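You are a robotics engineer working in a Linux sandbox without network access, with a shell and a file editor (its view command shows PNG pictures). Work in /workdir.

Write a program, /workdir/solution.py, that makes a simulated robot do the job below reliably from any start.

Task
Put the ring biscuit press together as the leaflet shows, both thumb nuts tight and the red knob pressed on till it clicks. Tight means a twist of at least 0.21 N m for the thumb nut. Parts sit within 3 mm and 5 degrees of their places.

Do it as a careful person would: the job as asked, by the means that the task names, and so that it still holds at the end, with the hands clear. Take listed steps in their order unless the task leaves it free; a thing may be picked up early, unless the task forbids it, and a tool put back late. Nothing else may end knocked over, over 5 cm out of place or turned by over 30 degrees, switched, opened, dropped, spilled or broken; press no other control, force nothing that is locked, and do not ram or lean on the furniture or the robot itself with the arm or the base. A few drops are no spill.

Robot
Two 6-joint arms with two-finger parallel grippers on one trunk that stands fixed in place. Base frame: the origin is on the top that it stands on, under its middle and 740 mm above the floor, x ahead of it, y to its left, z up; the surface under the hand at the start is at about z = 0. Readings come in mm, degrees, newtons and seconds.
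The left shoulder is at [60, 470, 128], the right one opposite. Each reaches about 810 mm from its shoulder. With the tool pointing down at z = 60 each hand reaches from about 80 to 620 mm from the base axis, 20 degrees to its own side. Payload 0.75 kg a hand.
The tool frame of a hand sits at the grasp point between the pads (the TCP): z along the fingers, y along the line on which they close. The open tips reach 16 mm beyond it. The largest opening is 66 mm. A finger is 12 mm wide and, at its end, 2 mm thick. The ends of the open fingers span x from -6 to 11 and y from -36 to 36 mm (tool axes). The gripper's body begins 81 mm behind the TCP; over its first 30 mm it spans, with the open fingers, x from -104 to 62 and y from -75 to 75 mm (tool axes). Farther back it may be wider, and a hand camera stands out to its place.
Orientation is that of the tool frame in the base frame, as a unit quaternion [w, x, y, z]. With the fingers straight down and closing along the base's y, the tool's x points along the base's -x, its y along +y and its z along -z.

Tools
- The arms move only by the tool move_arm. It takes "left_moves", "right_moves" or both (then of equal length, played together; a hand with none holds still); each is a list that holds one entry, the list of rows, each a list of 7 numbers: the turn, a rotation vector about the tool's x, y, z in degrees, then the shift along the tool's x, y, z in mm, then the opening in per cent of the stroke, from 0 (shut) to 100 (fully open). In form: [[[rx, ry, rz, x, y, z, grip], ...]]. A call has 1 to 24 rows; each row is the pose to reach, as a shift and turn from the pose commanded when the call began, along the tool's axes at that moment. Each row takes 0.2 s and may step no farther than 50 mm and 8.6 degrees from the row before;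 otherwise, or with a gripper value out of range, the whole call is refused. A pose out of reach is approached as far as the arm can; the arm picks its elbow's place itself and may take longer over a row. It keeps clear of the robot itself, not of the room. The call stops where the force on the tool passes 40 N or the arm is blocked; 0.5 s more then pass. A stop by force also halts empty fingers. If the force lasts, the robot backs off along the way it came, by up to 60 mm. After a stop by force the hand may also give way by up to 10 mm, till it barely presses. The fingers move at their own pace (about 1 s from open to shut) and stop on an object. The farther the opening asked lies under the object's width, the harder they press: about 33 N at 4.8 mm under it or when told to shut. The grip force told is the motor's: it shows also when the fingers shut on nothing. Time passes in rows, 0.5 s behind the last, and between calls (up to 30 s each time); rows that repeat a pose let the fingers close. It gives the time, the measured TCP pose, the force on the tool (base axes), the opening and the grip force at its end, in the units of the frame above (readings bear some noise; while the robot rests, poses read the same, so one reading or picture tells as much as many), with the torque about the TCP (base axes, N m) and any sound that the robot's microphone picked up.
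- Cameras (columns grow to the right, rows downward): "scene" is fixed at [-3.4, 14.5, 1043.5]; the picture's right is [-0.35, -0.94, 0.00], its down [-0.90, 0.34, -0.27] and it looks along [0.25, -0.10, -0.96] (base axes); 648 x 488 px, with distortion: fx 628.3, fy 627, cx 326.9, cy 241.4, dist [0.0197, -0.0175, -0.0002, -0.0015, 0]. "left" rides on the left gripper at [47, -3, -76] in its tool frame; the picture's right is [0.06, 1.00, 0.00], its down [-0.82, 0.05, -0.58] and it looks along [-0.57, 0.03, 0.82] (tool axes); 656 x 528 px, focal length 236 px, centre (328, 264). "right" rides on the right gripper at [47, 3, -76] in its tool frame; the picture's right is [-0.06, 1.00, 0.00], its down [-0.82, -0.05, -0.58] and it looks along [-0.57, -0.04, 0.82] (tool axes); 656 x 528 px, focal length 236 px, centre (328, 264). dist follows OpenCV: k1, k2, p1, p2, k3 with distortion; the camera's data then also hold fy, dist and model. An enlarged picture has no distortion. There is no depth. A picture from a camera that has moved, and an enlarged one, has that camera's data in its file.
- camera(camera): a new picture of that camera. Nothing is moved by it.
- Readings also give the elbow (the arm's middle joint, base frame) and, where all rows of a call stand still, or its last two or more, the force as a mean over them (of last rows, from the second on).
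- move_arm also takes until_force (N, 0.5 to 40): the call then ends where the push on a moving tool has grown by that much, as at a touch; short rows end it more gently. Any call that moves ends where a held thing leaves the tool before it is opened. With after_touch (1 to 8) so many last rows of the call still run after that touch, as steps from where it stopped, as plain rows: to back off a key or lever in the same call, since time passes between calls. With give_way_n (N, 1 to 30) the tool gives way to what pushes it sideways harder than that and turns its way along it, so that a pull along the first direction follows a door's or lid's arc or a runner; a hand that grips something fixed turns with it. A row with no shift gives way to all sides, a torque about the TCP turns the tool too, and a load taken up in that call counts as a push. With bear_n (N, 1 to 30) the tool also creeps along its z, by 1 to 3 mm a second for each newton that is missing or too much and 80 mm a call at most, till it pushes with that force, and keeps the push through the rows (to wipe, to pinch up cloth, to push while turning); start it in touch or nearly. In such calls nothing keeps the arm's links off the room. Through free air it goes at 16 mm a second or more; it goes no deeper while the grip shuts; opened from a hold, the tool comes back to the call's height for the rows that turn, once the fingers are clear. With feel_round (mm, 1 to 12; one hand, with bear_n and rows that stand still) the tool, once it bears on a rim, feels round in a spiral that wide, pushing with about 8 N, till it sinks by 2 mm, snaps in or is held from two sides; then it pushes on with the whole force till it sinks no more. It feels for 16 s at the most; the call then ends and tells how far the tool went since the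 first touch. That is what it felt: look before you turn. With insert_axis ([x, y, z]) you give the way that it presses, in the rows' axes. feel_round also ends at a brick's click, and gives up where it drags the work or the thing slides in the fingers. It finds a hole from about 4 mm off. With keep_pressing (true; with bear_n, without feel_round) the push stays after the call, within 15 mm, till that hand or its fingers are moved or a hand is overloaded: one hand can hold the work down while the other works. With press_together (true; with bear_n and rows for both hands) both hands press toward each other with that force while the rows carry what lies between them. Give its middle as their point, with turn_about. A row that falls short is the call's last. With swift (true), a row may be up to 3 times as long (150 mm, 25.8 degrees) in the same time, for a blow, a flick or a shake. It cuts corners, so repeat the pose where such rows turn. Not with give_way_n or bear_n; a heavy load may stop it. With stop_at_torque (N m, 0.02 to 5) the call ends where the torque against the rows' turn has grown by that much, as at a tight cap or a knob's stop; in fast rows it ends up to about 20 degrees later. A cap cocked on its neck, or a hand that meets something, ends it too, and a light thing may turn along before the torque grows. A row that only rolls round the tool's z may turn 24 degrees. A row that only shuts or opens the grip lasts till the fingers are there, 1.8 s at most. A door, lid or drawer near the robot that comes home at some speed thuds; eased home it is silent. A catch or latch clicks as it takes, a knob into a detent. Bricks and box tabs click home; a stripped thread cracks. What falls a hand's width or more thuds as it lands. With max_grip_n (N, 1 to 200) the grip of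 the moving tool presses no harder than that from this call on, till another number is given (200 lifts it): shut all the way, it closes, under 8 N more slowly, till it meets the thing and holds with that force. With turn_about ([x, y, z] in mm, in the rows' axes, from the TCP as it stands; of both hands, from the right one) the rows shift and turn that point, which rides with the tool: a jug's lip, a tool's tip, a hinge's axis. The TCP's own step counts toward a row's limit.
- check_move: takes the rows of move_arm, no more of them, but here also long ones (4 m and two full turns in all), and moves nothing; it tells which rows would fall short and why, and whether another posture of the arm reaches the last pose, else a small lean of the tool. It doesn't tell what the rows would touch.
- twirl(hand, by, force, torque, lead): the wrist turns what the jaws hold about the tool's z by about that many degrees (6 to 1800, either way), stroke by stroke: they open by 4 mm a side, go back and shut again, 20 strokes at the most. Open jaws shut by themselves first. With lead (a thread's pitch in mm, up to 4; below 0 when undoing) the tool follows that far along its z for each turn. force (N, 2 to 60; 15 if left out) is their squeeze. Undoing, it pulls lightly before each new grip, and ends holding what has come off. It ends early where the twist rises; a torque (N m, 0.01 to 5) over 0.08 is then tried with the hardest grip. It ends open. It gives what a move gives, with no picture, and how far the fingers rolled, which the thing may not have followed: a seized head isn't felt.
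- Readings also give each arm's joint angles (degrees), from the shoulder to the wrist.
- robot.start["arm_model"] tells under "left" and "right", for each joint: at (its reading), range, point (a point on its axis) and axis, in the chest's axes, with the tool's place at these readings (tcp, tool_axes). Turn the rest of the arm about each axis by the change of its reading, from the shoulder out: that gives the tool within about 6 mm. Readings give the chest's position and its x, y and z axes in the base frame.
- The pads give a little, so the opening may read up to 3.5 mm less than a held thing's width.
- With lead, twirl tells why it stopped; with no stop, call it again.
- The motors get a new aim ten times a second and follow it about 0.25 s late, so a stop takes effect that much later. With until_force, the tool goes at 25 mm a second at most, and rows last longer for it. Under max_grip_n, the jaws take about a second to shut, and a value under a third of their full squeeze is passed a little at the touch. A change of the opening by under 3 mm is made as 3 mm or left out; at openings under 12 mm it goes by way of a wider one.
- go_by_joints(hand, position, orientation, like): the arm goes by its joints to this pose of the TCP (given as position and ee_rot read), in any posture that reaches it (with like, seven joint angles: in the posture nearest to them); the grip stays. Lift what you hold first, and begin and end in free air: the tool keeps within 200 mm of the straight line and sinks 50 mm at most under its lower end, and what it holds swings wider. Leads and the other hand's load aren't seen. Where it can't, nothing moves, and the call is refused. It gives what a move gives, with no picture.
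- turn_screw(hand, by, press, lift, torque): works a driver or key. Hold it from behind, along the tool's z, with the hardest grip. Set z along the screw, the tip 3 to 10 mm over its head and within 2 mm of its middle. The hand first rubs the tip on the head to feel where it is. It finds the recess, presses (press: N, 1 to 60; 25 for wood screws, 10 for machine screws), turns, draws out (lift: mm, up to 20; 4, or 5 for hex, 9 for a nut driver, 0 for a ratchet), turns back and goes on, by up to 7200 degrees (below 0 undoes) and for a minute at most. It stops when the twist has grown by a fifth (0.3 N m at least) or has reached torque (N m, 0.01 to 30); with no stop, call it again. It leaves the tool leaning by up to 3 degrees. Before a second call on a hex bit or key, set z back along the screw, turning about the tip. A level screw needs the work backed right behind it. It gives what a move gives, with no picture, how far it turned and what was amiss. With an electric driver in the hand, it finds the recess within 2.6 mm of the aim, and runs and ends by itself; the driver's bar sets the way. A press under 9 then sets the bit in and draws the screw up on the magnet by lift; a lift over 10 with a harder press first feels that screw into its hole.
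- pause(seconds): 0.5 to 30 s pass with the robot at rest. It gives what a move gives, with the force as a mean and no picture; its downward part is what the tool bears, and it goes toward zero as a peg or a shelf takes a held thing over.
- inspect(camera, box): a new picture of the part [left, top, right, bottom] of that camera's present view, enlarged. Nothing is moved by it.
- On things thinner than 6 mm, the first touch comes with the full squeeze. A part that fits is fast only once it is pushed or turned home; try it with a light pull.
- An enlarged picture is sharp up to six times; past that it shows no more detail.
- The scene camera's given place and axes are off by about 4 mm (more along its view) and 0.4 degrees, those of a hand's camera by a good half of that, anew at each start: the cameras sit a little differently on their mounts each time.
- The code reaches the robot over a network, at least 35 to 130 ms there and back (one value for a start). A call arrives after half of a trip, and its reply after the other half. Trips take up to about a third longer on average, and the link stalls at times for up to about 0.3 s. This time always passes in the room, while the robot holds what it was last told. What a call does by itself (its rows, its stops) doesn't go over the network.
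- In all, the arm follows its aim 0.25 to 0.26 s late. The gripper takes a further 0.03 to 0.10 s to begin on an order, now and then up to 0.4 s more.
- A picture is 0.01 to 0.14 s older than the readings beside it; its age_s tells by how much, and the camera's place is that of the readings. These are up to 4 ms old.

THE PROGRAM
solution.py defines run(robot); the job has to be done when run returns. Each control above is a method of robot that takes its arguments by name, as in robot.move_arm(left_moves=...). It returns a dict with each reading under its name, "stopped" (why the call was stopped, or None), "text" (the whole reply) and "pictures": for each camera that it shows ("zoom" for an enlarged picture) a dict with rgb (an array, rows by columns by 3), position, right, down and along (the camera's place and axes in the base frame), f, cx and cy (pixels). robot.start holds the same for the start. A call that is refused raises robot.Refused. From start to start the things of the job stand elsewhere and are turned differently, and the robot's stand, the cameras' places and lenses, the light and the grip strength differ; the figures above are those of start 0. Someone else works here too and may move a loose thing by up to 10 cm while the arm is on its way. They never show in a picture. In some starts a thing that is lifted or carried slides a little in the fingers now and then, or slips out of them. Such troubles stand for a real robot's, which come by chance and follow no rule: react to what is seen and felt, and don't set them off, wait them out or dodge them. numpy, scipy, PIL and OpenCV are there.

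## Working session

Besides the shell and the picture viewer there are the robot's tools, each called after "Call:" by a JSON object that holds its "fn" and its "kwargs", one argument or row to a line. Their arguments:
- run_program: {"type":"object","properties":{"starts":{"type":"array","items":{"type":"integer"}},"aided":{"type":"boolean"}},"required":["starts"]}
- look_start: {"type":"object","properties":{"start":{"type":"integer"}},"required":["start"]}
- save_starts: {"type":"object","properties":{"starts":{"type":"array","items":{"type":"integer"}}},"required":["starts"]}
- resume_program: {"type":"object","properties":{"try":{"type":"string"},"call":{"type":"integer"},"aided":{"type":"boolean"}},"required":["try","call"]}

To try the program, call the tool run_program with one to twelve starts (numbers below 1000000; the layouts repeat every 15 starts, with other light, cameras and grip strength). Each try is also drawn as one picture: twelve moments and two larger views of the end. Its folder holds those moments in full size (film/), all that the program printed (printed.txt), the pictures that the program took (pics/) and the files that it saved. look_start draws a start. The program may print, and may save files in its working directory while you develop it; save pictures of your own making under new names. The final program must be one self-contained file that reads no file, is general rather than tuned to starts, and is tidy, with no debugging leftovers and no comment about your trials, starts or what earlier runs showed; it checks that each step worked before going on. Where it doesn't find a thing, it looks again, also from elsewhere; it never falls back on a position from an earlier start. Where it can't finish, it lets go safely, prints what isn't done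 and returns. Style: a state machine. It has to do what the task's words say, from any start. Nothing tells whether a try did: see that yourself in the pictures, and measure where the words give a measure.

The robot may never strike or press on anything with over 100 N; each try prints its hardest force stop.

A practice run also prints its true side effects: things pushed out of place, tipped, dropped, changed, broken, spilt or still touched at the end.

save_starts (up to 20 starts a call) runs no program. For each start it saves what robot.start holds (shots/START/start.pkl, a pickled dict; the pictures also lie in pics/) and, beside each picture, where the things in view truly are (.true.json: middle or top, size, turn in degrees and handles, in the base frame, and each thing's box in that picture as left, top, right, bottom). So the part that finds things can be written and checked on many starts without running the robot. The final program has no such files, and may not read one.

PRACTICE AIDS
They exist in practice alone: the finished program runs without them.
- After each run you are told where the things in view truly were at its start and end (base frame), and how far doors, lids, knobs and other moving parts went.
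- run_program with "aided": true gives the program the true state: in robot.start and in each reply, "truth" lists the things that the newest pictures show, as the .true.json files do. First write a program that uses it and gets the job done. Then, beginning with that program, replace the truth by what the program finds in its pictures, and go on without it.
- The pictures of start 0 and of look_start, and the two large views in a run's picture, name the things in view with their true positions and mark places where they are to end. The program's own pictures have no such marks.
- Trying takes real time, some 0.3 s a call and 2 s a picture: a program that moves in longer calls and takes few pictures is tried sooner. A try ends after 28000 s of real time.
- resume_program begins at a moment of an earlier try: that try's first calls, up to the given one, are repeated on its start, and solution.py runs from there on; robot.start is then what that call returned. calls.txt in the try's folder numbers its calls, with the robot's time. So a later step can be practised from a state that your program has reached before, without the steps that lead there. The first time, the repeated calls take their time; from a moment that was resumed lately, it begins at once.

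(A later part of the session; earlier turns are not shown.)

```bash
cd /workdir && cat src/a_geom.py src/b_shapes.py src/c_parts.py
```

```text
from functools import lru_cache

import cv2
import numpy as np
from scipy.spatial import ConvexHull
from scipy.spatial.transform import Rotation

X, Y, Z = np.eye(3)
SKEW = np.array([np.cross(np.eye(3), axis).ravel() for axis in (X, Y, Z)])


# ---------------------------------------------------------------- geometry

def unit(v):
    v = np.asarray(v, float)
    return v / np.maximum(norm(v), 1e-12)[..., None]


def norm(v):
    return np.sqrt(np.einsum('...i,...i', v, v))


def rot(vector):
    """Rotation matrix of a rotation vector in degrees; a stack of vectors gives a stack of matrices."""
    vector = np.radians(np.asarray(vector, float))
    if vector.ndim == 1:
        return cv2.Rodrigues(vector)[0]
    turn = norm(vector)[:, None, None] + 1e-12
    skew = (vector @ SKEW).reshape(-1, 3, 3) / turn
    return np.eye(3) + np.sin(turn) * skew + (1 - np.cos(turn)) * skew @ skew


def about(axis, degrees):
    return rot(np.multiply.outer(degrees, axis))


def rotvec(R):
    return np.degrees(Rotation.from_matrix(R).as_rotvec())


def angle(a, b):
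    return np.degrees(np.arccos(np.clip(np.sum(unit(a) * unit(b), -1), -1, 1)))


def swing(a, b):
    """The smallest rotation that takes direction a to direction b."""
    axis = np.cross(unit(a), unit(b))
    if norm(axis) < 1e-9:
        axis = np.cross(a, X if abs(unit(a)[0]) < 0.9 else Y)
    return about(unit(axis), angle(a, b))


def heading(v):
    return np.degrees(np.arctan2(v[..., 1], v[..., 0]))


def level(azimuth):
    turn = np.radians(azimuth)
    return np.stack([np.cos(turn), np.sin(turn), 0 * turn], -1)


def flat(v):
    return v * np.array([1, 1, 0])


def wrap(degrees):
    return (degrees + 180.0) % 360.0 - 180.0


def apply(R, v):
    return (R @ v[..., None])[..., 0]


class Pose:
    """A rigid transform, or a stack of them; p is in mm."""

    def __init__(self, R=np.eye(3), p=(0, 0, 0)):
        self.R, self.p = np.asarray(R, float), np.asarray(p, float)
        if self.R.shape[:-2] != self.p.shape[:-1]:
            count = np.broadcast_shapes(self.R.shape[:-2], self.p.shape[:-1])
            self.R, self.p = np.broadcast_to(self.R, count + (3, 3)), np.broadcast_to(self.p, count + (3,))

    @staticmethod
    def join(poses):
        return Pose(np.concatenate([pose.R.reshape(-1, 3, 3) for pose in poses]),
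                    np.concatenate([pose.p.reshape(-1, 3) for pose in poses]))

    def __getitem__(self, index):
        return Pose(self.R[index], self.p[index])

    def __len__(self):
        return len(self.p)

    def __matmul__(self, other):
        return Pose(self.R @ other.R, apply(self.R, other.p) + self.p)

    def __call__(self, points):
        origin = self.p if self.p.ndim == 1 or np.ndim(points) == 1 else self.p[:, None]
        return np.asarray(points, float) @ np.swapaxes(self.R, -1, -2) + origin

    def local(self, points):
        return (np.asarray(points, float) - self.p) @ self.R

    def inv(self):
        back = np.swapaxes(self.R, -1, -2)
        return Pose(back, -apply(back, self.p))

    def shifted(self, shift):
        return Pose(self.R, self.p + shift)

    def turned(self, R, pivot):
        return Pose(R @ self.R, apply(R, self.p - pivot) + pivot)

    def toward(self, other, share):
        return Pose(about(rotvec(other.R @ self.R.T), share) @ self.R,
                    self.p + np.multiply.outer(share, other.p - self.p))

    def gap(self, other):
        """Distance (mm) and turn (degrees) to another pose."""
        return norm(other.p - self.p), norm(rotvec(other.R @ np.swapaxes(self.R, -1, -2)))

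    @property
    def axis(self):
        return self.R[..., 2]


# ---------------------------------------------------------------- shapes

def slab(start, step, low, high):
    """Where rays start + t * step lie between two bounds, as an interval of t."""
    step = np.where(np.abs(step) < 1e-9, 1e-9, step)
    a, b = (low - start) / step, (high - start) / step
    return np.minimum(a, b), np.maximum(a, b)


def disc(start, step, centre, radius):
    """Where rays lie within a circle of the xy plane, as an interval of t."""
    ox, oy = start[:, 0] - centre[0], start[:, 1] - centre[1]
    a = step[:, 0] ** 2 + step[:, 1] ** 2 + 1e-12
    b = (ox * step[:, 0] + oy * step[:, 1]) / a
    square = b * b - (ox * ox + oy * oy - radius * radius) / a
    root = np.sqrt(np.maximum(square, 0))
    return np.where(square > 0, -b - root, np.inf), np.where(square > 0, -b + root, -np.inf)


def line_points(a, b, out, spacing):
    count = max(int(norm(b - a) / spacing), 1)
    points = a + np.outer((np.arange(count) + 0.5) / count, b - a)
    return points, np.tile(unit(b - a), (count, 1)), np.tile(out, (count, 1))


class Solid:
    """An upright prism: a disc (size is its radius) or a rectangle (size: half sides), with round holes."""

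    def __init__(self, size, low, high, centre=(0, 0), holes=()):
        self.size, self.low, self.high = size, low, high
        self.centre, self.holes = np.array(centre, float), holes
        self.round = np.isscalar(size)

    def blocks(self, start, step):
        near, far = slab(start[:, 2], step[:, 2], self.low, self.high)
        spans = [disc(start, step, self.centre, self.size)] if self.round else [
            slab(start[:, i] - self.centre[i], step[:, i], -self.size[i], self.size[i]) for i in (0, 1)]
        for a, b in spans + [(0.0, 1.0)]:
            near, far = np.maximum(near, a), np.minimum(far, b)
        hit = near < far
        for centre, radius in self.holes:
            a, b = disc(start, step, centre, radius)
            hit &= ~((a <= near) & (b >= far))
        return hit

    def distance(self, points):
        """Signed distance of points, holes left aside."""
        aside = points[..., :2] - self.centre
        up = np.maximum(self.low - points[..., 2], points[..., 2] - self.high)
        if self.round:
            sides = [np.hypot(aside[..., 0], aside[..., 1]) - self.size, up]
        else:
            sides = [np.abs(aside[..., 0]) - self.size[0], np.abs(aside[..., 1]) - self.size[1], up]
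        return np.sqrt(sum(np.maximum(s, 0) ** 2 for s in sides)) + np.minimum(np.maximum.reduce(sides), 0)


class Shape:
    """The solids of a thing and the edges that it shows in a picture."""

    def __init__(self):
        self.solids, self.rings, self.walls, self.lines, self.fillets = [], [], [], [], []
        self.low, self.high = np.full(3, np.inf), np.full(3, -np.inf)

    def add(self, solid):
        self.solids.append(solid)
        self.low = np.minimum(self.low, [*(solid.centre - solid.size), solid.low])
        self.high = np.maximum(self.high, [*(solid.centre + solid.size), solid.high])

    def turned(self, profile, centre=(0, 0), smooth=()):
        """Add a turned body. The (radius, z) profile runs out along the bottom, up the outside and back in.
        The corners listed in smooth show only where they are the outline."""
        points = np.array(profile, float)
        for i, point in enumerate(points):
            before, after = points[i - 1], points[(i + 1) % len(points)]
            normals = [unit([d[1], -d[0]]) for d in (point - before, after - point)]
            if point[0] > 0:
                self.rings.append((centre, point, normals, i in smooth))
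            if normals[1][0] > 0.05:
                self.walls.append((centre, point, after, normals[1]))
        heights = np.unique(points[:, 1])
        for low, high in zip(heights, heights[1:]):
            radii = sorted(min(np.interp([low, high], *np.array(sorted([a[::-1], b[::-1]], key=tuple)).T))
                           for a, b in zip(points, np.roll(points, -1, 0))
                           if min(a[1], b[1]) <= low and max(a[1], b[1]) >= high)
            holes = [(centre, radii[0])] if radii[0] > 0 else []
            self.add(Solid(radii[-1], low, high, centre, holes))
        return self

    def plate(self, length, width, height, holes=(), fillet=0.0):
        """Add a plate with its bottom at z = 0; holes are (x, radius) along its middle line."""
        half, middle = np.array([length, width, height]) / 2, np.array([0, 0, height / 2])
        for along in range(3):
            i, j = [k for k in range(3) if k != along]
            for a, b in ((1, 1), (1, -1), (-1, 1), (-1, -1)):
                first, second, reach = np.eye(3)[i] * a, np.eye(3)[j] * b, np.eye(3)[along] * (half - fillet)
                at = middle + (first + second) * (half - fillet)
                (self.fillets if fillet else self.lines).append((at - reach, at + reach, first, second, fillet))
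        for x, radius in holes:
            for z, face in ((0, -1), (height, 1)):
                self.rings.append(((x, 0), np.array([radius, z]), [np.array([-1, 0]), np.array([0, face])], False))
        shave = 0.3 * fillet
        self.add(Solid(half[:2] - shave, 0, height - shave, holes=[((x, 0), r) for x, r in holes]))
        return self

    def edges(self, eye, spacing):
        """Points on the edges that face an eye, with their tangents and the directions out of the solid."""
        found = []
        for centre, (radius, z), normals, smooth in self.rings:
            count = max(int(2 * np.pi * radius / spacing), 10)
            turn = (np.arange(count) + 0.5) * 2 * np.pi / count
            radial = np.stack([np.cos(turn), np.sin(turn), 0 * turn], 1)
            points = radial * radius + [centre[0], centre[1], z]
            faces = [radial * n[0] + Z * n[1] for n in normals]
            front = [np.sum(face * (eye - points), 1) > 0 for face in faces]
            keep = front[0] ^ front[1] if smooth else front[0] | front[1]
            tangents = np.stack([-radial[:, 1], radial[:, 0], 0 * turn], 1)
            found.append((points[keep], tangents[keep], unit(faces[0] + faces[1])[keep]))
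        for centre, a, b, normal in self.walls:
            to_eye = eye - [centre[0], centre[1], a[1]]
            cosine = (a[0] - to_eye[2] * normal[1] / normal[0]) / max(np.hypot(*to_eye[:2]), 1e-6)
            if abs(cosine) < 1:
                for side in (1, -1):
                    radial = level(heading(to_eye) + side * np.degrees(np.arccos(cosine)))
                    ends = [radial * r + [centre[0], centre[1], z] for r, z in (a, b)]
                    found.append(line_points(*ends, radial * normal[0] + Z * normal[1], spacing))
        for a, b, first, second, _ in self.lines:
            if max(first @ (eye - a), second @ (eye - a)) > 0:
                found.append(line_points(a, b, unit(first + second), spacing))
        for a, b, first, second, radius in self.fillets:
            u, v = first @ (eye - a), second @ (eye - a)
            if u * v < 0:
                out = unit(first * abs(v) + second * abs(u))
                found.append(line_points(a + radius * out, b + radius * out, out, spacing))
        return [np.concatenate(part) for part in zip(*found)]

    def blocks(self, start, step):
        return np.logical_or.reduce([solid.blocks(start, step) for solid in self.solids])

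    def distance(self, points):
        return np.minimum.reduce([solid.distance(points) for solid in self.solids])


class Hull:
    """A convex shape. Of its outline, only what lies beyond a given z is taken for an edge."""

    def __init__(self, corners, beyond=-np.inf):
        self.hull, self.beyond = ConvexHull(corners), beyond
        self.planes = self.hull.equations
        self.low, self.high = self.hull.min_bound, self.hull.max_bound

    def edges(self, eye, spacing):
        front = self.planes[:, :3] @ eye + self.planes[:, 3] > 0
        found = []
        for face in np.flatnonzero(front):
            for k, beside in enumerate(self.hull.neighbors[face]):
                if not front[beside]:
                    a, b = self.hull.points[np.delete(self.hull.simplices[face], k)]
                    found.append(line_points(a, b, unit(self.planes[face, :3] + self.planes[beside, :3]), spacing))
        points, tangents, outs = [np.concatenate(part) for part in zip(*found or [np.zeros((3, 0, 3))])]
        keep = points[:, 2] > self.beyond
        return points[keep], tangents[keep], outs[keep]

    def blocks(self, start, step):
        height, rate = start @ self.planes[:, :3].T + self.planes[:, 3], step @ self.planes[:, :3].T
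        crossing = -height / np.where(np.abs(rate) < 1e-9, 1e-9, rate)
        near, far = np.where(rate < 0, crossing, 0).max(1), np.where(rate >= 0, crossing, 1).min(1)
        return np.maximum(near, 0) < np.minimum(far, 1)

    def distance(self, points):
        return (points @ self.planes[:, :3].T + self.planes[:, 3]).max(-1)


class Body:
    """A shape at a pose."""

    def __init__(self, kind, pose, shape=None):
        self.kind, self.pose, self.shape = kind, pose, shape or SHAPES[kind]
        self.centre = (self.shape.low + self.shape.high) / 2
        self.radius = norm(self.shape.high - self.centre)

    def at(self, pose):
        return Body(self.kind, pose, self.shape)

    def moved(self, motion):
        return self.at(motion @ self.pose)

    def blocks(self, points, eye):
        """Which points the body hides from an eye."""
        rays, to_middle = eye - points, self.middle - points
        along = np.clip(np.sum(rays * to_middle, 1) / np.sum(rays * rays, 1), 0, 1)
        hidden = norm(to_middle - rays * along[:, None]) < self.radius
        if hidden.any():
            hidden[hidden] = self.shape.blocks(self.pose.local(points[hidden]), rays[hidden] @ self.pose.R)
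        return hidden

    def distance(self, points):
        return self.shape.distance(self.pose.local(points))

    @property
    def middle(self):
        return self.pose(self.centre)


# ---------------------------------------------------------------- the press and its parts (mm)

POST_X, POST_STEP, POST_TOP, PITCH = 62.0, 179.0, 200.0, 1.25


def stand_shape():
    shape = Shape().plate(190, 110, 16, fillet=3).turned([(27.2, 16), (33, 16), (33, 20), (27.2, 20)])
    for x in (-POST_X, POST_X):
        shape.turned([(0, 16), (9, 16), (9, 72), (5, 72), (5, POST_STEP), (3.8, POST_STEP), (3.8, 197.5),
                      (3, POST_TOP), (0, POST_TOP)], (x, 0), smooth=(5, 6))
    return shape


SHAPES = {
    'stand': stand_shape(),
    'dish': Shape().turned([(0, 0), (25, 0), (25, 18), (22, 18), (22, 3), (0, 3)]),
    'yoke': Shape().plate(156, 58, 10, [(-POST_X, 5.5), (0, 24), (POST_X, 5.5)]),
    'cup': Shape().turned([(15.5, 0), (23.5, 0), (23.5, 14), (28, 14), (28, 23), (21.7, 23), (20.6, 21.5),
                           (20.6, 3.5), (15.5, 3.5)]),
    'die': Shape().turned([(16.6, 0), (20, 0), (20, 4.4), (16.6, 4.4)])
                  .turned([(0, 0), (5.8, 0), (5.8, 30), (0, 30)]),
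    'barrel': Shape().turned([(18.2, 0), (20, 0), (20, 88), (18.2, 88)]),
    'plunger': Shape().turned([(0, 0), (17.2, 0), (17.2, 15), (5, 15), (5, 127), (3.8, 128), (0, 128)]),
    'sleeve': Shape().turned([(5.5, 0), (9, 0), (9, 85), (5.5, 85)]),
    'bridge': Shape().plate(156, 30, 12, [(-POST_X, 5.5), (0, 6), (POST_X, 5.5)]),
    'nut': Shape().turned([(4.2, 0), (8, 0), (8, 6), (13.8, 6), (13.8, 16), (4.2, 16)]),
    'knob': Shape().turned([(5.9, 0), (14, 0), (14, 13.5), (21, 16), (21, 24.7), (17.5, 28.5), (10, 31.2), (0, 32),
                            (0, 18), (5.9, 18)], smooth=(4, 5, 6)),
    'board': Shape().plate(220, 220, 8, fillet=1.5),
    'leaflet': Hull(np.array([(x, y, z) for x, z in ((-96, 0), (38, 265), (96, 0)) for y in (-210, 210)])),
}


class Kind:
    """How a part is handled. seat: the height of its bottom when in place. width: what the fingers span.
    holds: heights of the pads on it, or for a plate places along it, best first. gates: heights over the seat
    where it has to find a hole or a post. lean: the range of the tool's tilt from its axis when it is put in place.
    rests: tilts at which it may be put down. reversible: whether either end may be up."""

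    def __init__(self, seat, width, holds, gates, lean=(0, 95), rests=(0,), reversible=False, plate=False):
        self.seat, self.width, self.holds, self.gates, self.lean = seat, width, holds, gates, lean
        self.rests, self.reversible, self.plate = rests, reversible, plate


KINDS = {
    'dish': Kind(16, 50, (14, 17, 9), (4,), rests=(0, 90)),
    'yoke': Kind(72, 58, (0, -8, 8, -16, 16), (128, 107), lean=(-45, 45), reversible=True, plate=True),
    'cup': Kind(68, 56, (21, 18.5), (14,), rests=(0, 80)),
    'die': Kind(71.5, 11.6, (27, 24), (19.5,), rests=(0, 65)),
    'barrel': Kind(76, 40, (66, 55, 44, 76), (25, 15), reversible=True),
    'plunger': Kind(101.5, 10, (85, 100, 75), (62.5,), rests=(0, 84)),
    'sleeve': Kind(82, 18, (68, 55, 43), (118, 97), reversible=True),
    'bridge': Kind(167, 30, (0, -8, 8), (62.5, 33, 12), lean=(-45, 45), reversible=True, plate=True),
    'nut': Kind(195, 27.6, (12, 14, 10), (5,), lean=(0, 65), rests=(0, 90)),
    'knob': Kind(215, 42, (21, 19), (14.5,), rests=(0, 66, 80, 90)),
}
LEAFLET_ORDER = [('dish', 0), ('yoke', 0), ('cup', 0), ('die', 0), ('barrel', 0), ('plunger', 0), ('sleeve', -1),
                 ('sleeve', 1), ('bridge', 0), ('nut', -1), ('nut', 1), ('knob', 0)]
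```

```bash
cd /workdir && cat src/d_fit.py src/e_kin.py src/f_model.py src/g_arm.py
```

```text
# ---------------------------------------------------------------- pictures and edge fitting

EDGE = 0.09


class View:
    """A pinhole picture; the camera pose's axes are the picture's right, down and viewing direction."""

    def __init__(self, rgb, camera, f, centre, screens=(), valid=None):
        self.rgb, self.camera, self.f, self.centre = rgb, camera, f, np.array(centre, float)
        self.screens = list(screens)
        self.valid = np.ones(rgb.shape[:2], np.uint8) if valid is None else valid
        self._tone = None

    @property
    def tone(self):
        """The picture on a scale where dark and bright edges count alike."""
        if self._tone is None:
            self._tone = cv2.GaussianBlur(np.log(self.rgb.astype(np.float32) + 20), (0, 0), 0.7)
        return self._tone

    def project(self, points):
        local = self.camera.local(points)
        return self.centre + self.f * local[..., :2] / np.maximum(local[..., 2:], 1e-3)

    def ray(self, pixel):
        return unit(self.camera.R @ np.append((np.asarray(pixel) - self.centre) / self.f, 1))

    def on_plane(self, pixel, z):
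        ray = self.ray(pixel)
        return self.camera.p + ray * (z - self.camera.p[2]) / min(ray[2], -1e-3)

    def inside(self, pixels, margin=2):
        size = np.array(self.valid.shape[::-1])
        within = np.all((pixels >= margin) & (pixels < size - 1 - margin), -1)
        index = np.clip(pixels, 0, size - 1).astype(int)
        return within & (self.valid[index[..., 1], index[..., 0]] > 0)

    def scale(self, point):
        """Millimetres to the pixel at a point."""
        return max(self.camera.local(point)[2], 20.0) / self.f

    def aimed(self, point, grain, size):
        """The same picture from a camera turned straight at a point, with grain mm to the pixel there."""
        camera = self.camera.turned(swing(self.camera.axis, point - self.camera.p), self.camera.p)
        f, centre = norm(point - camera.p) / grain, (size - 1) / 2
        source = np.array([[self.f, 0, self.centre[0]], [0, self.f, self.centre[1]], [0, 0, 1]])
        target = np.array([[f, 0, centre], [0, f, centre], [0, 0, 1]])
        warp = target @ camera.R.T @ self.camera.R @ np.linalg.inv(source)
        shrink = grain / self.scale(point)
        rgb = cv2.GaussianBlur(self.rgb, (0, 0), 0.4 * shrink) if shrink > 1.3 else self.rgb
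        rgb = cv2.warpPerspective(rgb, warp, (size, size), borderMode=cv2.BORDER_REPLICATE)
        valid = cv2.warpPerspective(self.valid, warp, (size, size), flags=cv2.INTER_NEAREST)
        return View(rgb, camera, f, (centre, centre), self.screens, valid)

    def outline(self, bodies, others=(), step=5.0):
        """Visible edge points of bodies: their places, pixels and normals in the picture."""
        eye, found = self.camera.p, []
        for body in bodies:
            spacing = max(step * self.scale(body.middle), 0.5)
            points, tangents, outs = body.shape.edges(body.pose.local(eye), spacing)
            found.append((body.pose(points), tangents @ body.pose.R.T, outs @ body.pose.R.T))
        points, tangents, outs = [np.concatenate(part) for part in zip(*found)]
        keep = self.inside(self.project(points)) & (self.camera.local(points)[:, 2] > 10)
        points, tangents, lifted = points[keep], tangents[keep], (points + 0.25 * outs)[keep]
        for body in [*bodies, *others, *self.screens]:
            keep = ~body.blocks(lifted, eye)
            points, tangents, lifted = points[keep], tangents[keep], lifted[keep]
        pixels = self.project(points)
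        along = unit(self.project(points + 0.05 * tangents) - pixels)
        return points, pixels, np.stack([-along[:, 1], along[:, 0]], 1)

    def contrast(self, pixels, normals, reach):
        """Edge strength along each normal, at offsets -reach ... reach pixels."""
        offsets = np.arange(-reach - 1, reach + 2, dtype=float)
        line = pixels[:, None] + normals[:, None] * offsets[None, :, None]
        along = np.stack([normals[:, 1], -normals[:, 0]], 1)[:, None]
        tone = sum(cv2.remap(self.tone, (line + along * t).astype(np.float32), None, cv2.INTER_LINEAR,
                             borderMode=cv2.BORDER_REPLICATE) for t in (-1.5, 0, 1.5)) / 3
        return np.linalg.norm(tone[:, 2:] - tone[:, :-2], axis=2) * self.inside(line[:, 1:-1], 1)

    def match(self, pixels, normals, spread):
        """For each edge point the offset to the likeliest edge in the picture, and how clear that edge is."""
        reach = int(np.ceil(2.2 * spread)) + 2
        strength = self.contrast(pixels, normals, reach)
        before, here, after = strength[:, :-2], strength[:, 1:-1], strength[:, 2:]
        peak = (here >= before) & (here > after)
        offsets = np.arange(1 - reach, reach) + 0.5 * (after - before) / np.maximum(2 * here - before - after, 1e-6)
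        clear = np.where(peak, here ** 2 / (here ** 2 + EDGE ** 2), 0)
        best = np.argmax(clear * np.exp(-0.5 * (np.where(peak, offsets, 0) / spread) ** 2), 1)
        rows = np.arange(len(pixels))
        return np.where(peak[rows, best], offsets[rows, best], 0), clear[rows, best]


class Fit:
    """A rigid motion that lays bodies on their edges in pictures. The score is the share of edge points that agree;
    doubt is the covariance of the shift (mm) and turn (degrees) at the pivot."""

    def __init__(self, motion=Pose(), score=0.0, count=0, doubt=None, pivot=None):
        self.motion, self.score, self.count, self.doubt, self.pivot = motion, score, count, doubt, pivot


def refine(views, bodies, others=(), shift=5.0, turn=5.0, spreads=(6, 4, 2.5, 1.5, 1, 1), motion=Pose(), pivot=None):
    """Refine the common pose of bodies, beginning at a motion. shift (mm) and turn (degrees) say how far it may be
    off, in one number or along the base's axes; spreads are the search widths in pixels."""
    pivot = bodies[0].middle if pivot is None else pivot
    prior = np.diag(1 / np.concatenate([np.broadcast_to(shift, 3), np.broadcast_to(turn, 3)]) ** 2)
    fit = Fit()
    for spread in spreads:
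        moved, centre, seen = [body.moved(motion) for body in bodies], motion(pivot), []
        for view in views:
            points, pixels, normals = view.outline(moved, others)
            if len(points):
                offsets, clear = view.match(pixels, normals, spread)
                local = view.camera.local(points)
                slope = np.column_stack([normals, -np.sum(normals * local[:, :2], 1) / local[:, 2]])
                pull = (slope * view.f / local[:, 2:]) @ view.camera.R.T
                seen.append((np.hstack([pull, np.radians(np.cross(points - centre, pull))]), offsets, clear))
        if sum(len(part[1]) for part in seen) < 12:
            return Fit()
        jacobian, offsets, clear = [np.concatenate(part) for part in zip(*seen)]
        so_far, change = np.concatenate([centre - pivot, rotvec(motion.R)]), np.zeros(6)
        for _ in range(4):
            weights = clear / (1 + ((offsets - jacobian @ change) / (0.6 * spread)) ** 2) ** 2 / (4 * spread ** 2)
            normal = (jacobian.T * weights) @ jacobian + prior
            change = np.linalg.solve(normal, jacobian.T @ (weights * offsets) - prior @ so_far)
        motion = motion.turned(rot(change[3:]), centre).shifted(change[:3])
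        agree = clear * np.exp(-0.5 * ((offsets - jacobian @ change) / 0.9) ** 2)
        fit = Fit(motion, float(agree.mean()), len(agree), np.linalg.inv(normal), pivot)
    return fit


class Slider:
    """Finds where outlines fit best as they slide over a picture."""
    BINS, BORDER = 8, 64

    def __init__(self, view):
        self.view = view
        gx, gy = (cv2.Sobel(view.tone, cv2.CV_32F, *order, scale=0.25) for order in ((1, 0), (0, 1)))
        xx, xy, yy = (gx * gx).sum(2), (gx * gy).sum(2), (gy * gy).sum(2)
        inner = cv2.erode(view.valid, np.ones((5, 5), np.uint8))
        self.maps = []
        for turn in np.arange(self.BINS) * np.pi / self.BINS:
            c, s = np.cos(turn), np.sin(turn)
            across = c * c * xx + 2 * c * s * xy + s * s * yy
            response = across / (across + EDGE ** 2) * (across / (xx + yy + 1e-9)) ** 3 * inner
            response = cv2.GaussianBlur(response.astype(np.float32), (0, 0), 0.8)
            self.maps.append(cv2.copyMakeBorder(response, *[self.BORDER] * 4, cv2.BORDER_CONSTANT, value=0.1))

    def best(self, bodies, others, reach):
        """The best mean edge response of bodies within reach pixels, and the motion that takes them there."""
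        view = self.view
        _, pixels, normals = view.outline(bodies, others, step=4)
        if len(pixels) < 12:
            return 0.0, Pose()
        bins = np.round(heading(normals) / 180 * self.BINS).astype(int) % self.BINS
        size = 2 * reach + 1
        total = np.zeros((size, size), np.float32)
        for (u, v), k in zip(np.round(pixels).astype(int) + self.BORDER - reach, bins):
            total += self.maps[k][v:v + size, u:u + size]
        _, top, _, peak = cv2.minMaxLoc(total)
        seen = view.project(bodies[0].middle)
        turn = swing(view.ray(seen), view.ray(seen + peak - reach))
        return top / len(pixels), Pose().turned(turn, view.camera.p)


def locate(views, bodies, others=(), shift=5.0, turn=5.0, reach=12.0, pivot=None):
    """Fit bodies that may be up to reach mm off: from where they are held to be and from a search in each picture."""
    pivot = bodies[0].middle if pivot is None else pivot
    starts = [Pose()]
    for view in views:
        grain = max(1.3 * view.scale(pivot), bodies[0].radius / 110, reach / 50)
        near = view.aimed(pivot, grain, int(2.6 * (bodies[0].radius + reach) / grain))
        slider, roll, sight = Slider(near), min(np.max(turn), 6.0), pivot - view.camera.p
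        trials = [Pose().turned(about(unit(sight), k * roll), pivot).shifted(unit(sight) * depth * reach)
                  for k in (-1, -0.5, 0, 0.5, 1) for depth in (-0.4, 0, 0.4)]
        found = [(slider.best([body.moved(trial) for body in bodies], others, int(reach / grain)), trial)
                 for trial in trials]
        (_, slide), trial = max(found, key=lambda entry: entry[0][0])
        starts.append(refine([near], bodies, others, shift, turn, (3, 2, 1.5), slide @ trial, pivot).motion)
    fits = [refine(views, bodies, others, shift, turn, (5, 3, 2, 1.5, 1, 1), start, pivot) for start in starts]
    return max(fits, key=lambda fit: fit.score * fit.count / (fit.count + 20))


# ---------------------------------------------------------------- the arm's build

SHOULDERS = {'left': np.array([60, 470, 128.0]), 'right': np.array([60, -470, 128.0])}
UPPER_ARM, UPPER_BEND, FOREARM, HAND = 305.85, 11.227, 300.0, 199.7
TOOL_AXES = np.array([[0, 0, 1], [0, 1, 0], [-1, 0, 0.0]])
JOINT_LOW = np.array([-170, -95, 28, -150, 12, -168.0])
JOINT_HIGH = np.array([170, 66, 168, 150, 119, 168.0])
OPEN = 66.0
PAD = np.array([3.0, 0, 9.0])
FINGER = np.array([(16.5, -1.1, 8.7, 0, 2.4), (-33, -21.1, 18.1, 6.1, 26.4), (-58, -29, 28, 9, 28)])


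def tool_rotation(azimuth, tilt):
    """The tool pointing down, leaning by tilt toward an azimuth, with its camera on the near side."""
    return about(Z, azimuth) @ about(Y, 90 - tilt) @ TOOL_AXES


def chain(shoulder, q):
    """Tool pose, and a point on and the direction of each joint's axis."""
    q = np.asarray(q).T
    waist = about(Z, q[0])
    elbow = shoulder + (waist @ about(Y, q[1] + UPPER_BEND))[..., 2] * UPPER_ARM
    fore = waist @ about(Y, q[1] + q[2] - 90)
    wrist = elbow + fore[..., 0] * FOREARM
    rolled = fore @ about(X, q[3])
    R = rolled @ about(Y, q[4]) @ about(X, q[5]) @ TOOL_AXES
    points = np.stack(np.broadcast_arrays(shoulder, shoulder, elbow, wrist, wrist, wrist), -2)
    axes = np.stack([waist[..., 2], waist[..., 1], waist[..., 1], fore[..., 0], rolled[..., 1], R[..., 2]], -2)
    return Pose(R, wrist + R[..., 2] * HAND), points, axes


def joints_for(shoulder, tool):
    """Joint angles (elbow up, wrist bent down) for a tool pose, or as near to it as the arm stretches."""
    to_wrist = tool.p - tool.axis * HAND - shoulder
    span = np.clip(norm(to_wrist), 10, UPPER_ARM + FOREARM - 1e-3)
    rise = 90 - angle(to_wrist, Z)
    at_shoulder, at_wrist = (np.degrees(np.arccos(np.clip((span ** 2 + a ** 2 - b ** 2) / (2 * span * a), -1, 1)))
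                             for a, b in ((UPPER_ARM, FOREARM), (FOREARM, UPPER_ARM)))
    waist, lift, dip = heading(to_wrist), 90 - rise - at_shoulder - UPPER_BEND, at_wrist - rise
    M = about(Y, -dip) @ about(Z, -waist) @ tool.R @ TOOL_AXES.T
    hand = np.degrees([np.arctan2(M[..., 1, 0], -M[..., 2, 0]), np.arccos(np.clip(M[..., 0, 0], -1, 1)),
                       np.arctan2(M[..., 0, 1], M[..., 0, 2])])
    return np.stack([waist, lift, dip - lift + 90, *hand], -1)


def finger(side, width, grown=0.0):
    """The hull of a finger in the tool frame; grown, it is the part of the picture that the finger may hide."""
    rows = FINGER if grown else FINGER[:2]
    corners = [(x, side * (width / 2 + y), z + grown) for z, x0, x1, y0, y1 in rows
               for x in (x0 - grown, x1 + grown) for y in (y0 - grown, y1 + grown)]
    if grown:
        corners += [(x, side * (width / 2 + y), -81) for x in (-24, 24) for y in (2, 32)]
    return Hull(np.array(corners), beyond=-10)


@lru_cache(None)
def finger_balls(width):
    """Balls (x, y, z, radius) that fill the fingers in the tool frame."""
    balls = []
    for z in (15, 11, 6, 0, -8, -18, -30, -44):
        x0, x1, y0, y1 = (np.interp(z, FINGER[::-1, 0], column) for column in FINGER[::-1, 1:].T)
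        radius = (y1 - y0) / 2
        balls += [(x, side * (width / 2 + y0 + radius), z, radius) for side in (1, -1)
                  for x in np.linspace(x0 + 0.7 * radius, x1 - 0.7 * radius, 4)]
    return np.array(balls)


@lru_cache(None)
def palm_balls(width):
    """Balls that fill the rest of the hand: finger roots, rail, both cameras and the wrist."""
    balls = [(x, side * (width / 2 + 18), z, 13) for side in (1, -1) for x, z in ((-17, -54), (17, -54), (0, -70))]
    balls += [(x, y, -93, 14) for x in (-10, 10) for y in np.linspace(-65, 65, 9)]
    balls += [(x, y, -102, 5) for x in (-29, 29) for y in np.linspace(-70, 70, 11)]
    balls += [(52, 0, -85, 13), (33, 0, -90, 8), (-30, 0, -97, 9), (-48, 0, -132, 14)]
    balls += [(x, y, z, 15) for x, z in ((-91, -117), (-70, -129)) for y in (-10, 10)]
    balls += [(-8, 0, -125, 30), (0, 0, -160, 38), (0, 0, -200, 45)]
    return np.array(balls, float)


class ArmModel:
    """Where the hand truly is for a reading. A Kalman filter learns, from pictures of the stand, the joints' offsets
    and sag, the arm's mounting, and a last twist that holds only near the posture where it was seen."""
    SPREAD = np.array([0.8] * 3 + [2.0] * 3 + [0.0, 0.5, 0.5, 1.0, 1.0, 0.0] + [4, 4, 2, 0.3, 0.3, 0.3] + [0.8] * 3 + [0.2] * 3)
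    SAG = np.array([0.0, 0.0, 0.0, 0.0, 0.0, 0.0])

    def __init__(self, shoulder):
        self.shoulder, self.seen_at = shoulder, None
        self.state = np.concatenate([np.zeros(6), self.SAG, np.zeros(12)])
        self.doubt = np.diag(self.SPREAD ** 2)

    def loads(self, q):
        """Gravity's torque at each joint, in units of its own."""
        tool, points, axes = chain(self.shoulder, q)
        masses = [(1, 0.8, (points[..., 1, :] + points[..., 2, :]) / 2),
                  (2, 0.8, (points[..., 2, :] + points[..., 3, :]) / 2), (5, 1.0, tool.p - 100 * tool.axis)]
        torques = sum(mass * np.sum(axes * np.cross(at[..., None, :] - points, -Z), -1) * (np.arange(6) <= last)
                      for last, mass, at in masses)
        return torques / [1, 800, 400, 100, 100, 100]

    def nearness(self, q):
        return 0.0 * q[..., 0] if self.seen_at is None else np.exp(-(norm(q - self.seen_at) / 50) ** 2)

    def true(self, q):
        offsets, sag, base, local = self.state.reshape(4, 6)
        tool = chain(self.shoulder, q + offsets + sag * self.loads(q))[0]
        tool = tool.turned(rot(base[3:]), self.shoulder).shifted(base[:3])
        twist = np.multiply.outer(self.nearness(q), local)
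        return Pose(rot(twist[..., 3:]) @ tool.R, tool.p + twist[..., :3])

    def joints(self, pose):
        """The readings at which the hand truly is at a pose."""
        q = wanted = joints_for(self.shoulder, pose)
        for _ in range(4):
            q = q + wrap(wanted - joints_for(self.shoulder, self.true(q)))
        return q

    def move_to(self, q):
        keep = np.concatenate([np.ones(18), np.full(6, min(self.nearness(q), 0.95))])
        self.state[18:] *= self.nearness(q)
        self.doubt = self.doubt * np.outer(keep, keep) + np.diag(self.SPREAD ** 2 * (1 - keep ** 2))
        self.seen_at = q

    def slopes(self, q, pivot):
        """How a point that rides with the hand shifts and turns with each of the model's numbers."""
        def turns(axes, origins):
            return np.hstack([np.radians(np.cross(axes, pivot - origins)), axes])

        tool, points, axes = chain(self.shoulder, q)
        joints, shifts = turns(axes, points), np.eye(3, 6)
        return np.vstack([joints, joints * self.loads(q)[:, None], shifts, turns(np.eye(3), self.shoulder),
                          shifts, turns(np.eye(3), tool.p)]).T

    def expected(self, q, point):
        """How far off (mm) a thing at a point may appear from the hand."""
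        slopes = self.slopes(q, point)[:3]
        return float(np.sqrt(np.trace(slopes @ self.doubt @ slopes.T)))

    def learn(self, q, fit):
        """Take in the fit of something whose place is known, seen from the hand at the readings q."""
        self.move_to(q)
        wanted = fit.motion.inv() @ self.true(q)
        slopes = self.slopes(q, fit.pivot)
        gain = self.doubt @ slopes.T @ np.linalg.inv(slopes @ self.doubt @ slopes.T + fit.doubt)
        before = self.state.copy()
        for _ in range(3):
            missing = wanted @ self.true(q).inv()
            error = np.concatenate([missing(fit.pivot) - fit.pivot, rotvec(missing.R)])
            self.state = before + gain @ (error + slopes @ (self.state - before))
        self.doubt = self.doubt - gain @ slopes @ self.doubt


# ---------------------------------------------------------------- driving an arm

class Trouble(Exception):
    """A step did not go as planned."""


def quaternion_matrix(q):
    return Rotation.from_quat([q[1], q[2], q[3], q[0]]).as_matrix()


def camera_pose(picture):
    u, _, v = np.linalg.svd(np.array([picture['right'], picture['down'], picture['along']]).T)
    return Pose(u @ v, picture['position'])


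class Arm:
    """One arm, moved by where the hand truly is. Each joint rests off its command by a sag and, against the way
    that it came, by its friction; both are learnt from the readings and added to the commands."""
    PLAY = np.array([0.12, 0.72, 0.5, 0.15, 0.3, 0.1])

    def __init__(self, rig, side, start):
        self.rig, self.side, self.shoulder = rig, side, SHOULDERS[side]
        self.model = ArmModel(self.shoulder)
        self.note(start)
        self.sent, self.opening, self.held = self.read, OPEN, None
        self.mount = self.told_mount = self.read.inv() @ camera_pose(start['pictures'][side])
        self.pictures = 1
        self.lag = np.stack([np.zeros(6), self.PLAY], 1)
        self.lag_doubt = np.array([np.diag([0.4 ** 2, (0.3 * play) ** 2]) for play in self.PLAY])

    def note(self, reply):
        side = self.side
        self.read = Pose(quaternion_matrix(reply[side + '_ee_rot']), reply[side + '_position'])
        self.q, self.width = joints_for(self.shoulder, self.read), reply[side + '_grip_width']
        self.force, self.torque = np.array(reply[side + '_force']), np.array(reply[side + '_ft_torque'])

    def note_camera(self, camera):
        """The arm creeps at rest, so its newest reading is the place of its camera."""
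        self.pictures += 1
        self.told_mount = self.told_mount.toward(self.read.inv() @ camera, 1 / self.pictures)
        self.q = joints_for(self.shoulder, camera @ self.told_mount.inv())

    @property
    def pose(self):
        return self.model.true(self.q)

    @property
    def load(self):
        return self.held.moved(self.pose)

    def send(self, commands, openings=None, **options):
        """Play commanded poses; tells why they stopped, if they did."""
        openings = np.broadcast_to(self.opening if openings is None else openings, len(commands))
        for first in range(0, len(commands), 24):
            part = commands[first:first + 24]
            steps, grips = self.sent.inv() @ part, np.clip(openings[first:first + 24] / OPEN * 100, 0, 100)
            rows = np.column_stack([rotvec(steps.R), steps.p, grips]).tolist()
            reply = self.rig.call('move_arm', **{self.side + '_moves': [rows]}, **options)
            self.sent, self.opening = part[-1], openings[first + len(part) - 1]
            if reply['stopped']:
                self.sent = self.read
                return reply['stopped']
        return None

    def commands(self, q):
        """The commands that take the joints through the readings q, and the ways that they go at the end."""
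        padded = np.vstack([self.q, self.q, q, q[-1]])
        ways = np.clip((padded[3:] - padded[:-3]) / 0.1, -1, 1)
        return chain(self.shoulder, q + self.lag[:, 0] + self.lag[:, 1] * ways)[0], ways[-1]

    def follow(self, rows, free=True, hold=1, opening=None, **options):
        """Go through true poses, one to a row. Only a move in free air teaches the joints' lag."""
        q, before = self.model.joints(rows), self.q
        commands, ways = self.commands(q)
        stopped = self.send(Pose.join([commands] + [commands[-1]] * hold), opening, **options)
        if free and not stopped:
            self.learn_lag(ways, norm(self.q - before))
        return stopped

    def learn_lag(self, ways, travel):
        behind = joints_for(self.shoulder, self.sent) - self.q
        self.lag_doubt[:, 0, 0] += 0.1 ** 2 + min(0.01 * travel, 0.3) ** 2
        for j in np.flatnonzero(np.abs(ways) > 0.9):
            slope = np.array([1, ways[j]])
            gain = self.lag_doubt[j] @ slope / (slope @ self.lag_doubt[j] @ slope + 0.1 ** 2)
            self.lag[j] += gain * np.clip(behind[j] - slope @ self.lag[j], -1, 1)
            self.lag_doubt[j] -= np.outer(gain, slope @ self.lag_doubt[j])

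    def travel(self, path, pace=32.0, **options):
        """Follow a finely stepped path at up to pace mm to the row, easing in and out."""
        shifts, turns = path[:-1].gap(path[1:])
        joints = np.abs(np.diff(joints_for(self.shoulder, path), axis=0)).max(1)
        effort = np.cumsum([0, *np.maximum.reduce([shifts / pace, turns / 6, joints / 8])])
        count = int(effort[-1]) + 1
        speeds = np.ones(count) if count < 4 else np.array([0.5, *np.ones(count - 1), 0.6, 0.25])
        places = np.interp(np.cumsum(speeds) / speeds.sum() * effort[-1], effort, np.arange(len(path)))
        rows = [path[i].toward(path[i + 1], place - i) for place in places for i in [min(int(place), len(path) - 2)]]
        return self.follow(Pose.join(rows), **options)

    def line(self, pose, pace=12.0, **options):
        return self.travel(straight(self.pose, pose), pace, **options)

    def settle(self, pose, within=1.0, tries=3):
        for _ in range(tries):
            if norm(self.pose(PAD) - pose(PAD)) < within:
                break
            self.line(pose)

    def grip(self, opening, **options):
        """Open or shut the fingers with the joints at ease."""
        return self.send(self.commands(self.q[None])[0], opening, **options)


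def straight(start, end):
    shift, turn = start.gap(end)
    return start.toward(end, np.linspace(0, 1, int(max(shift / 8, turn / 2)) + 2))
```

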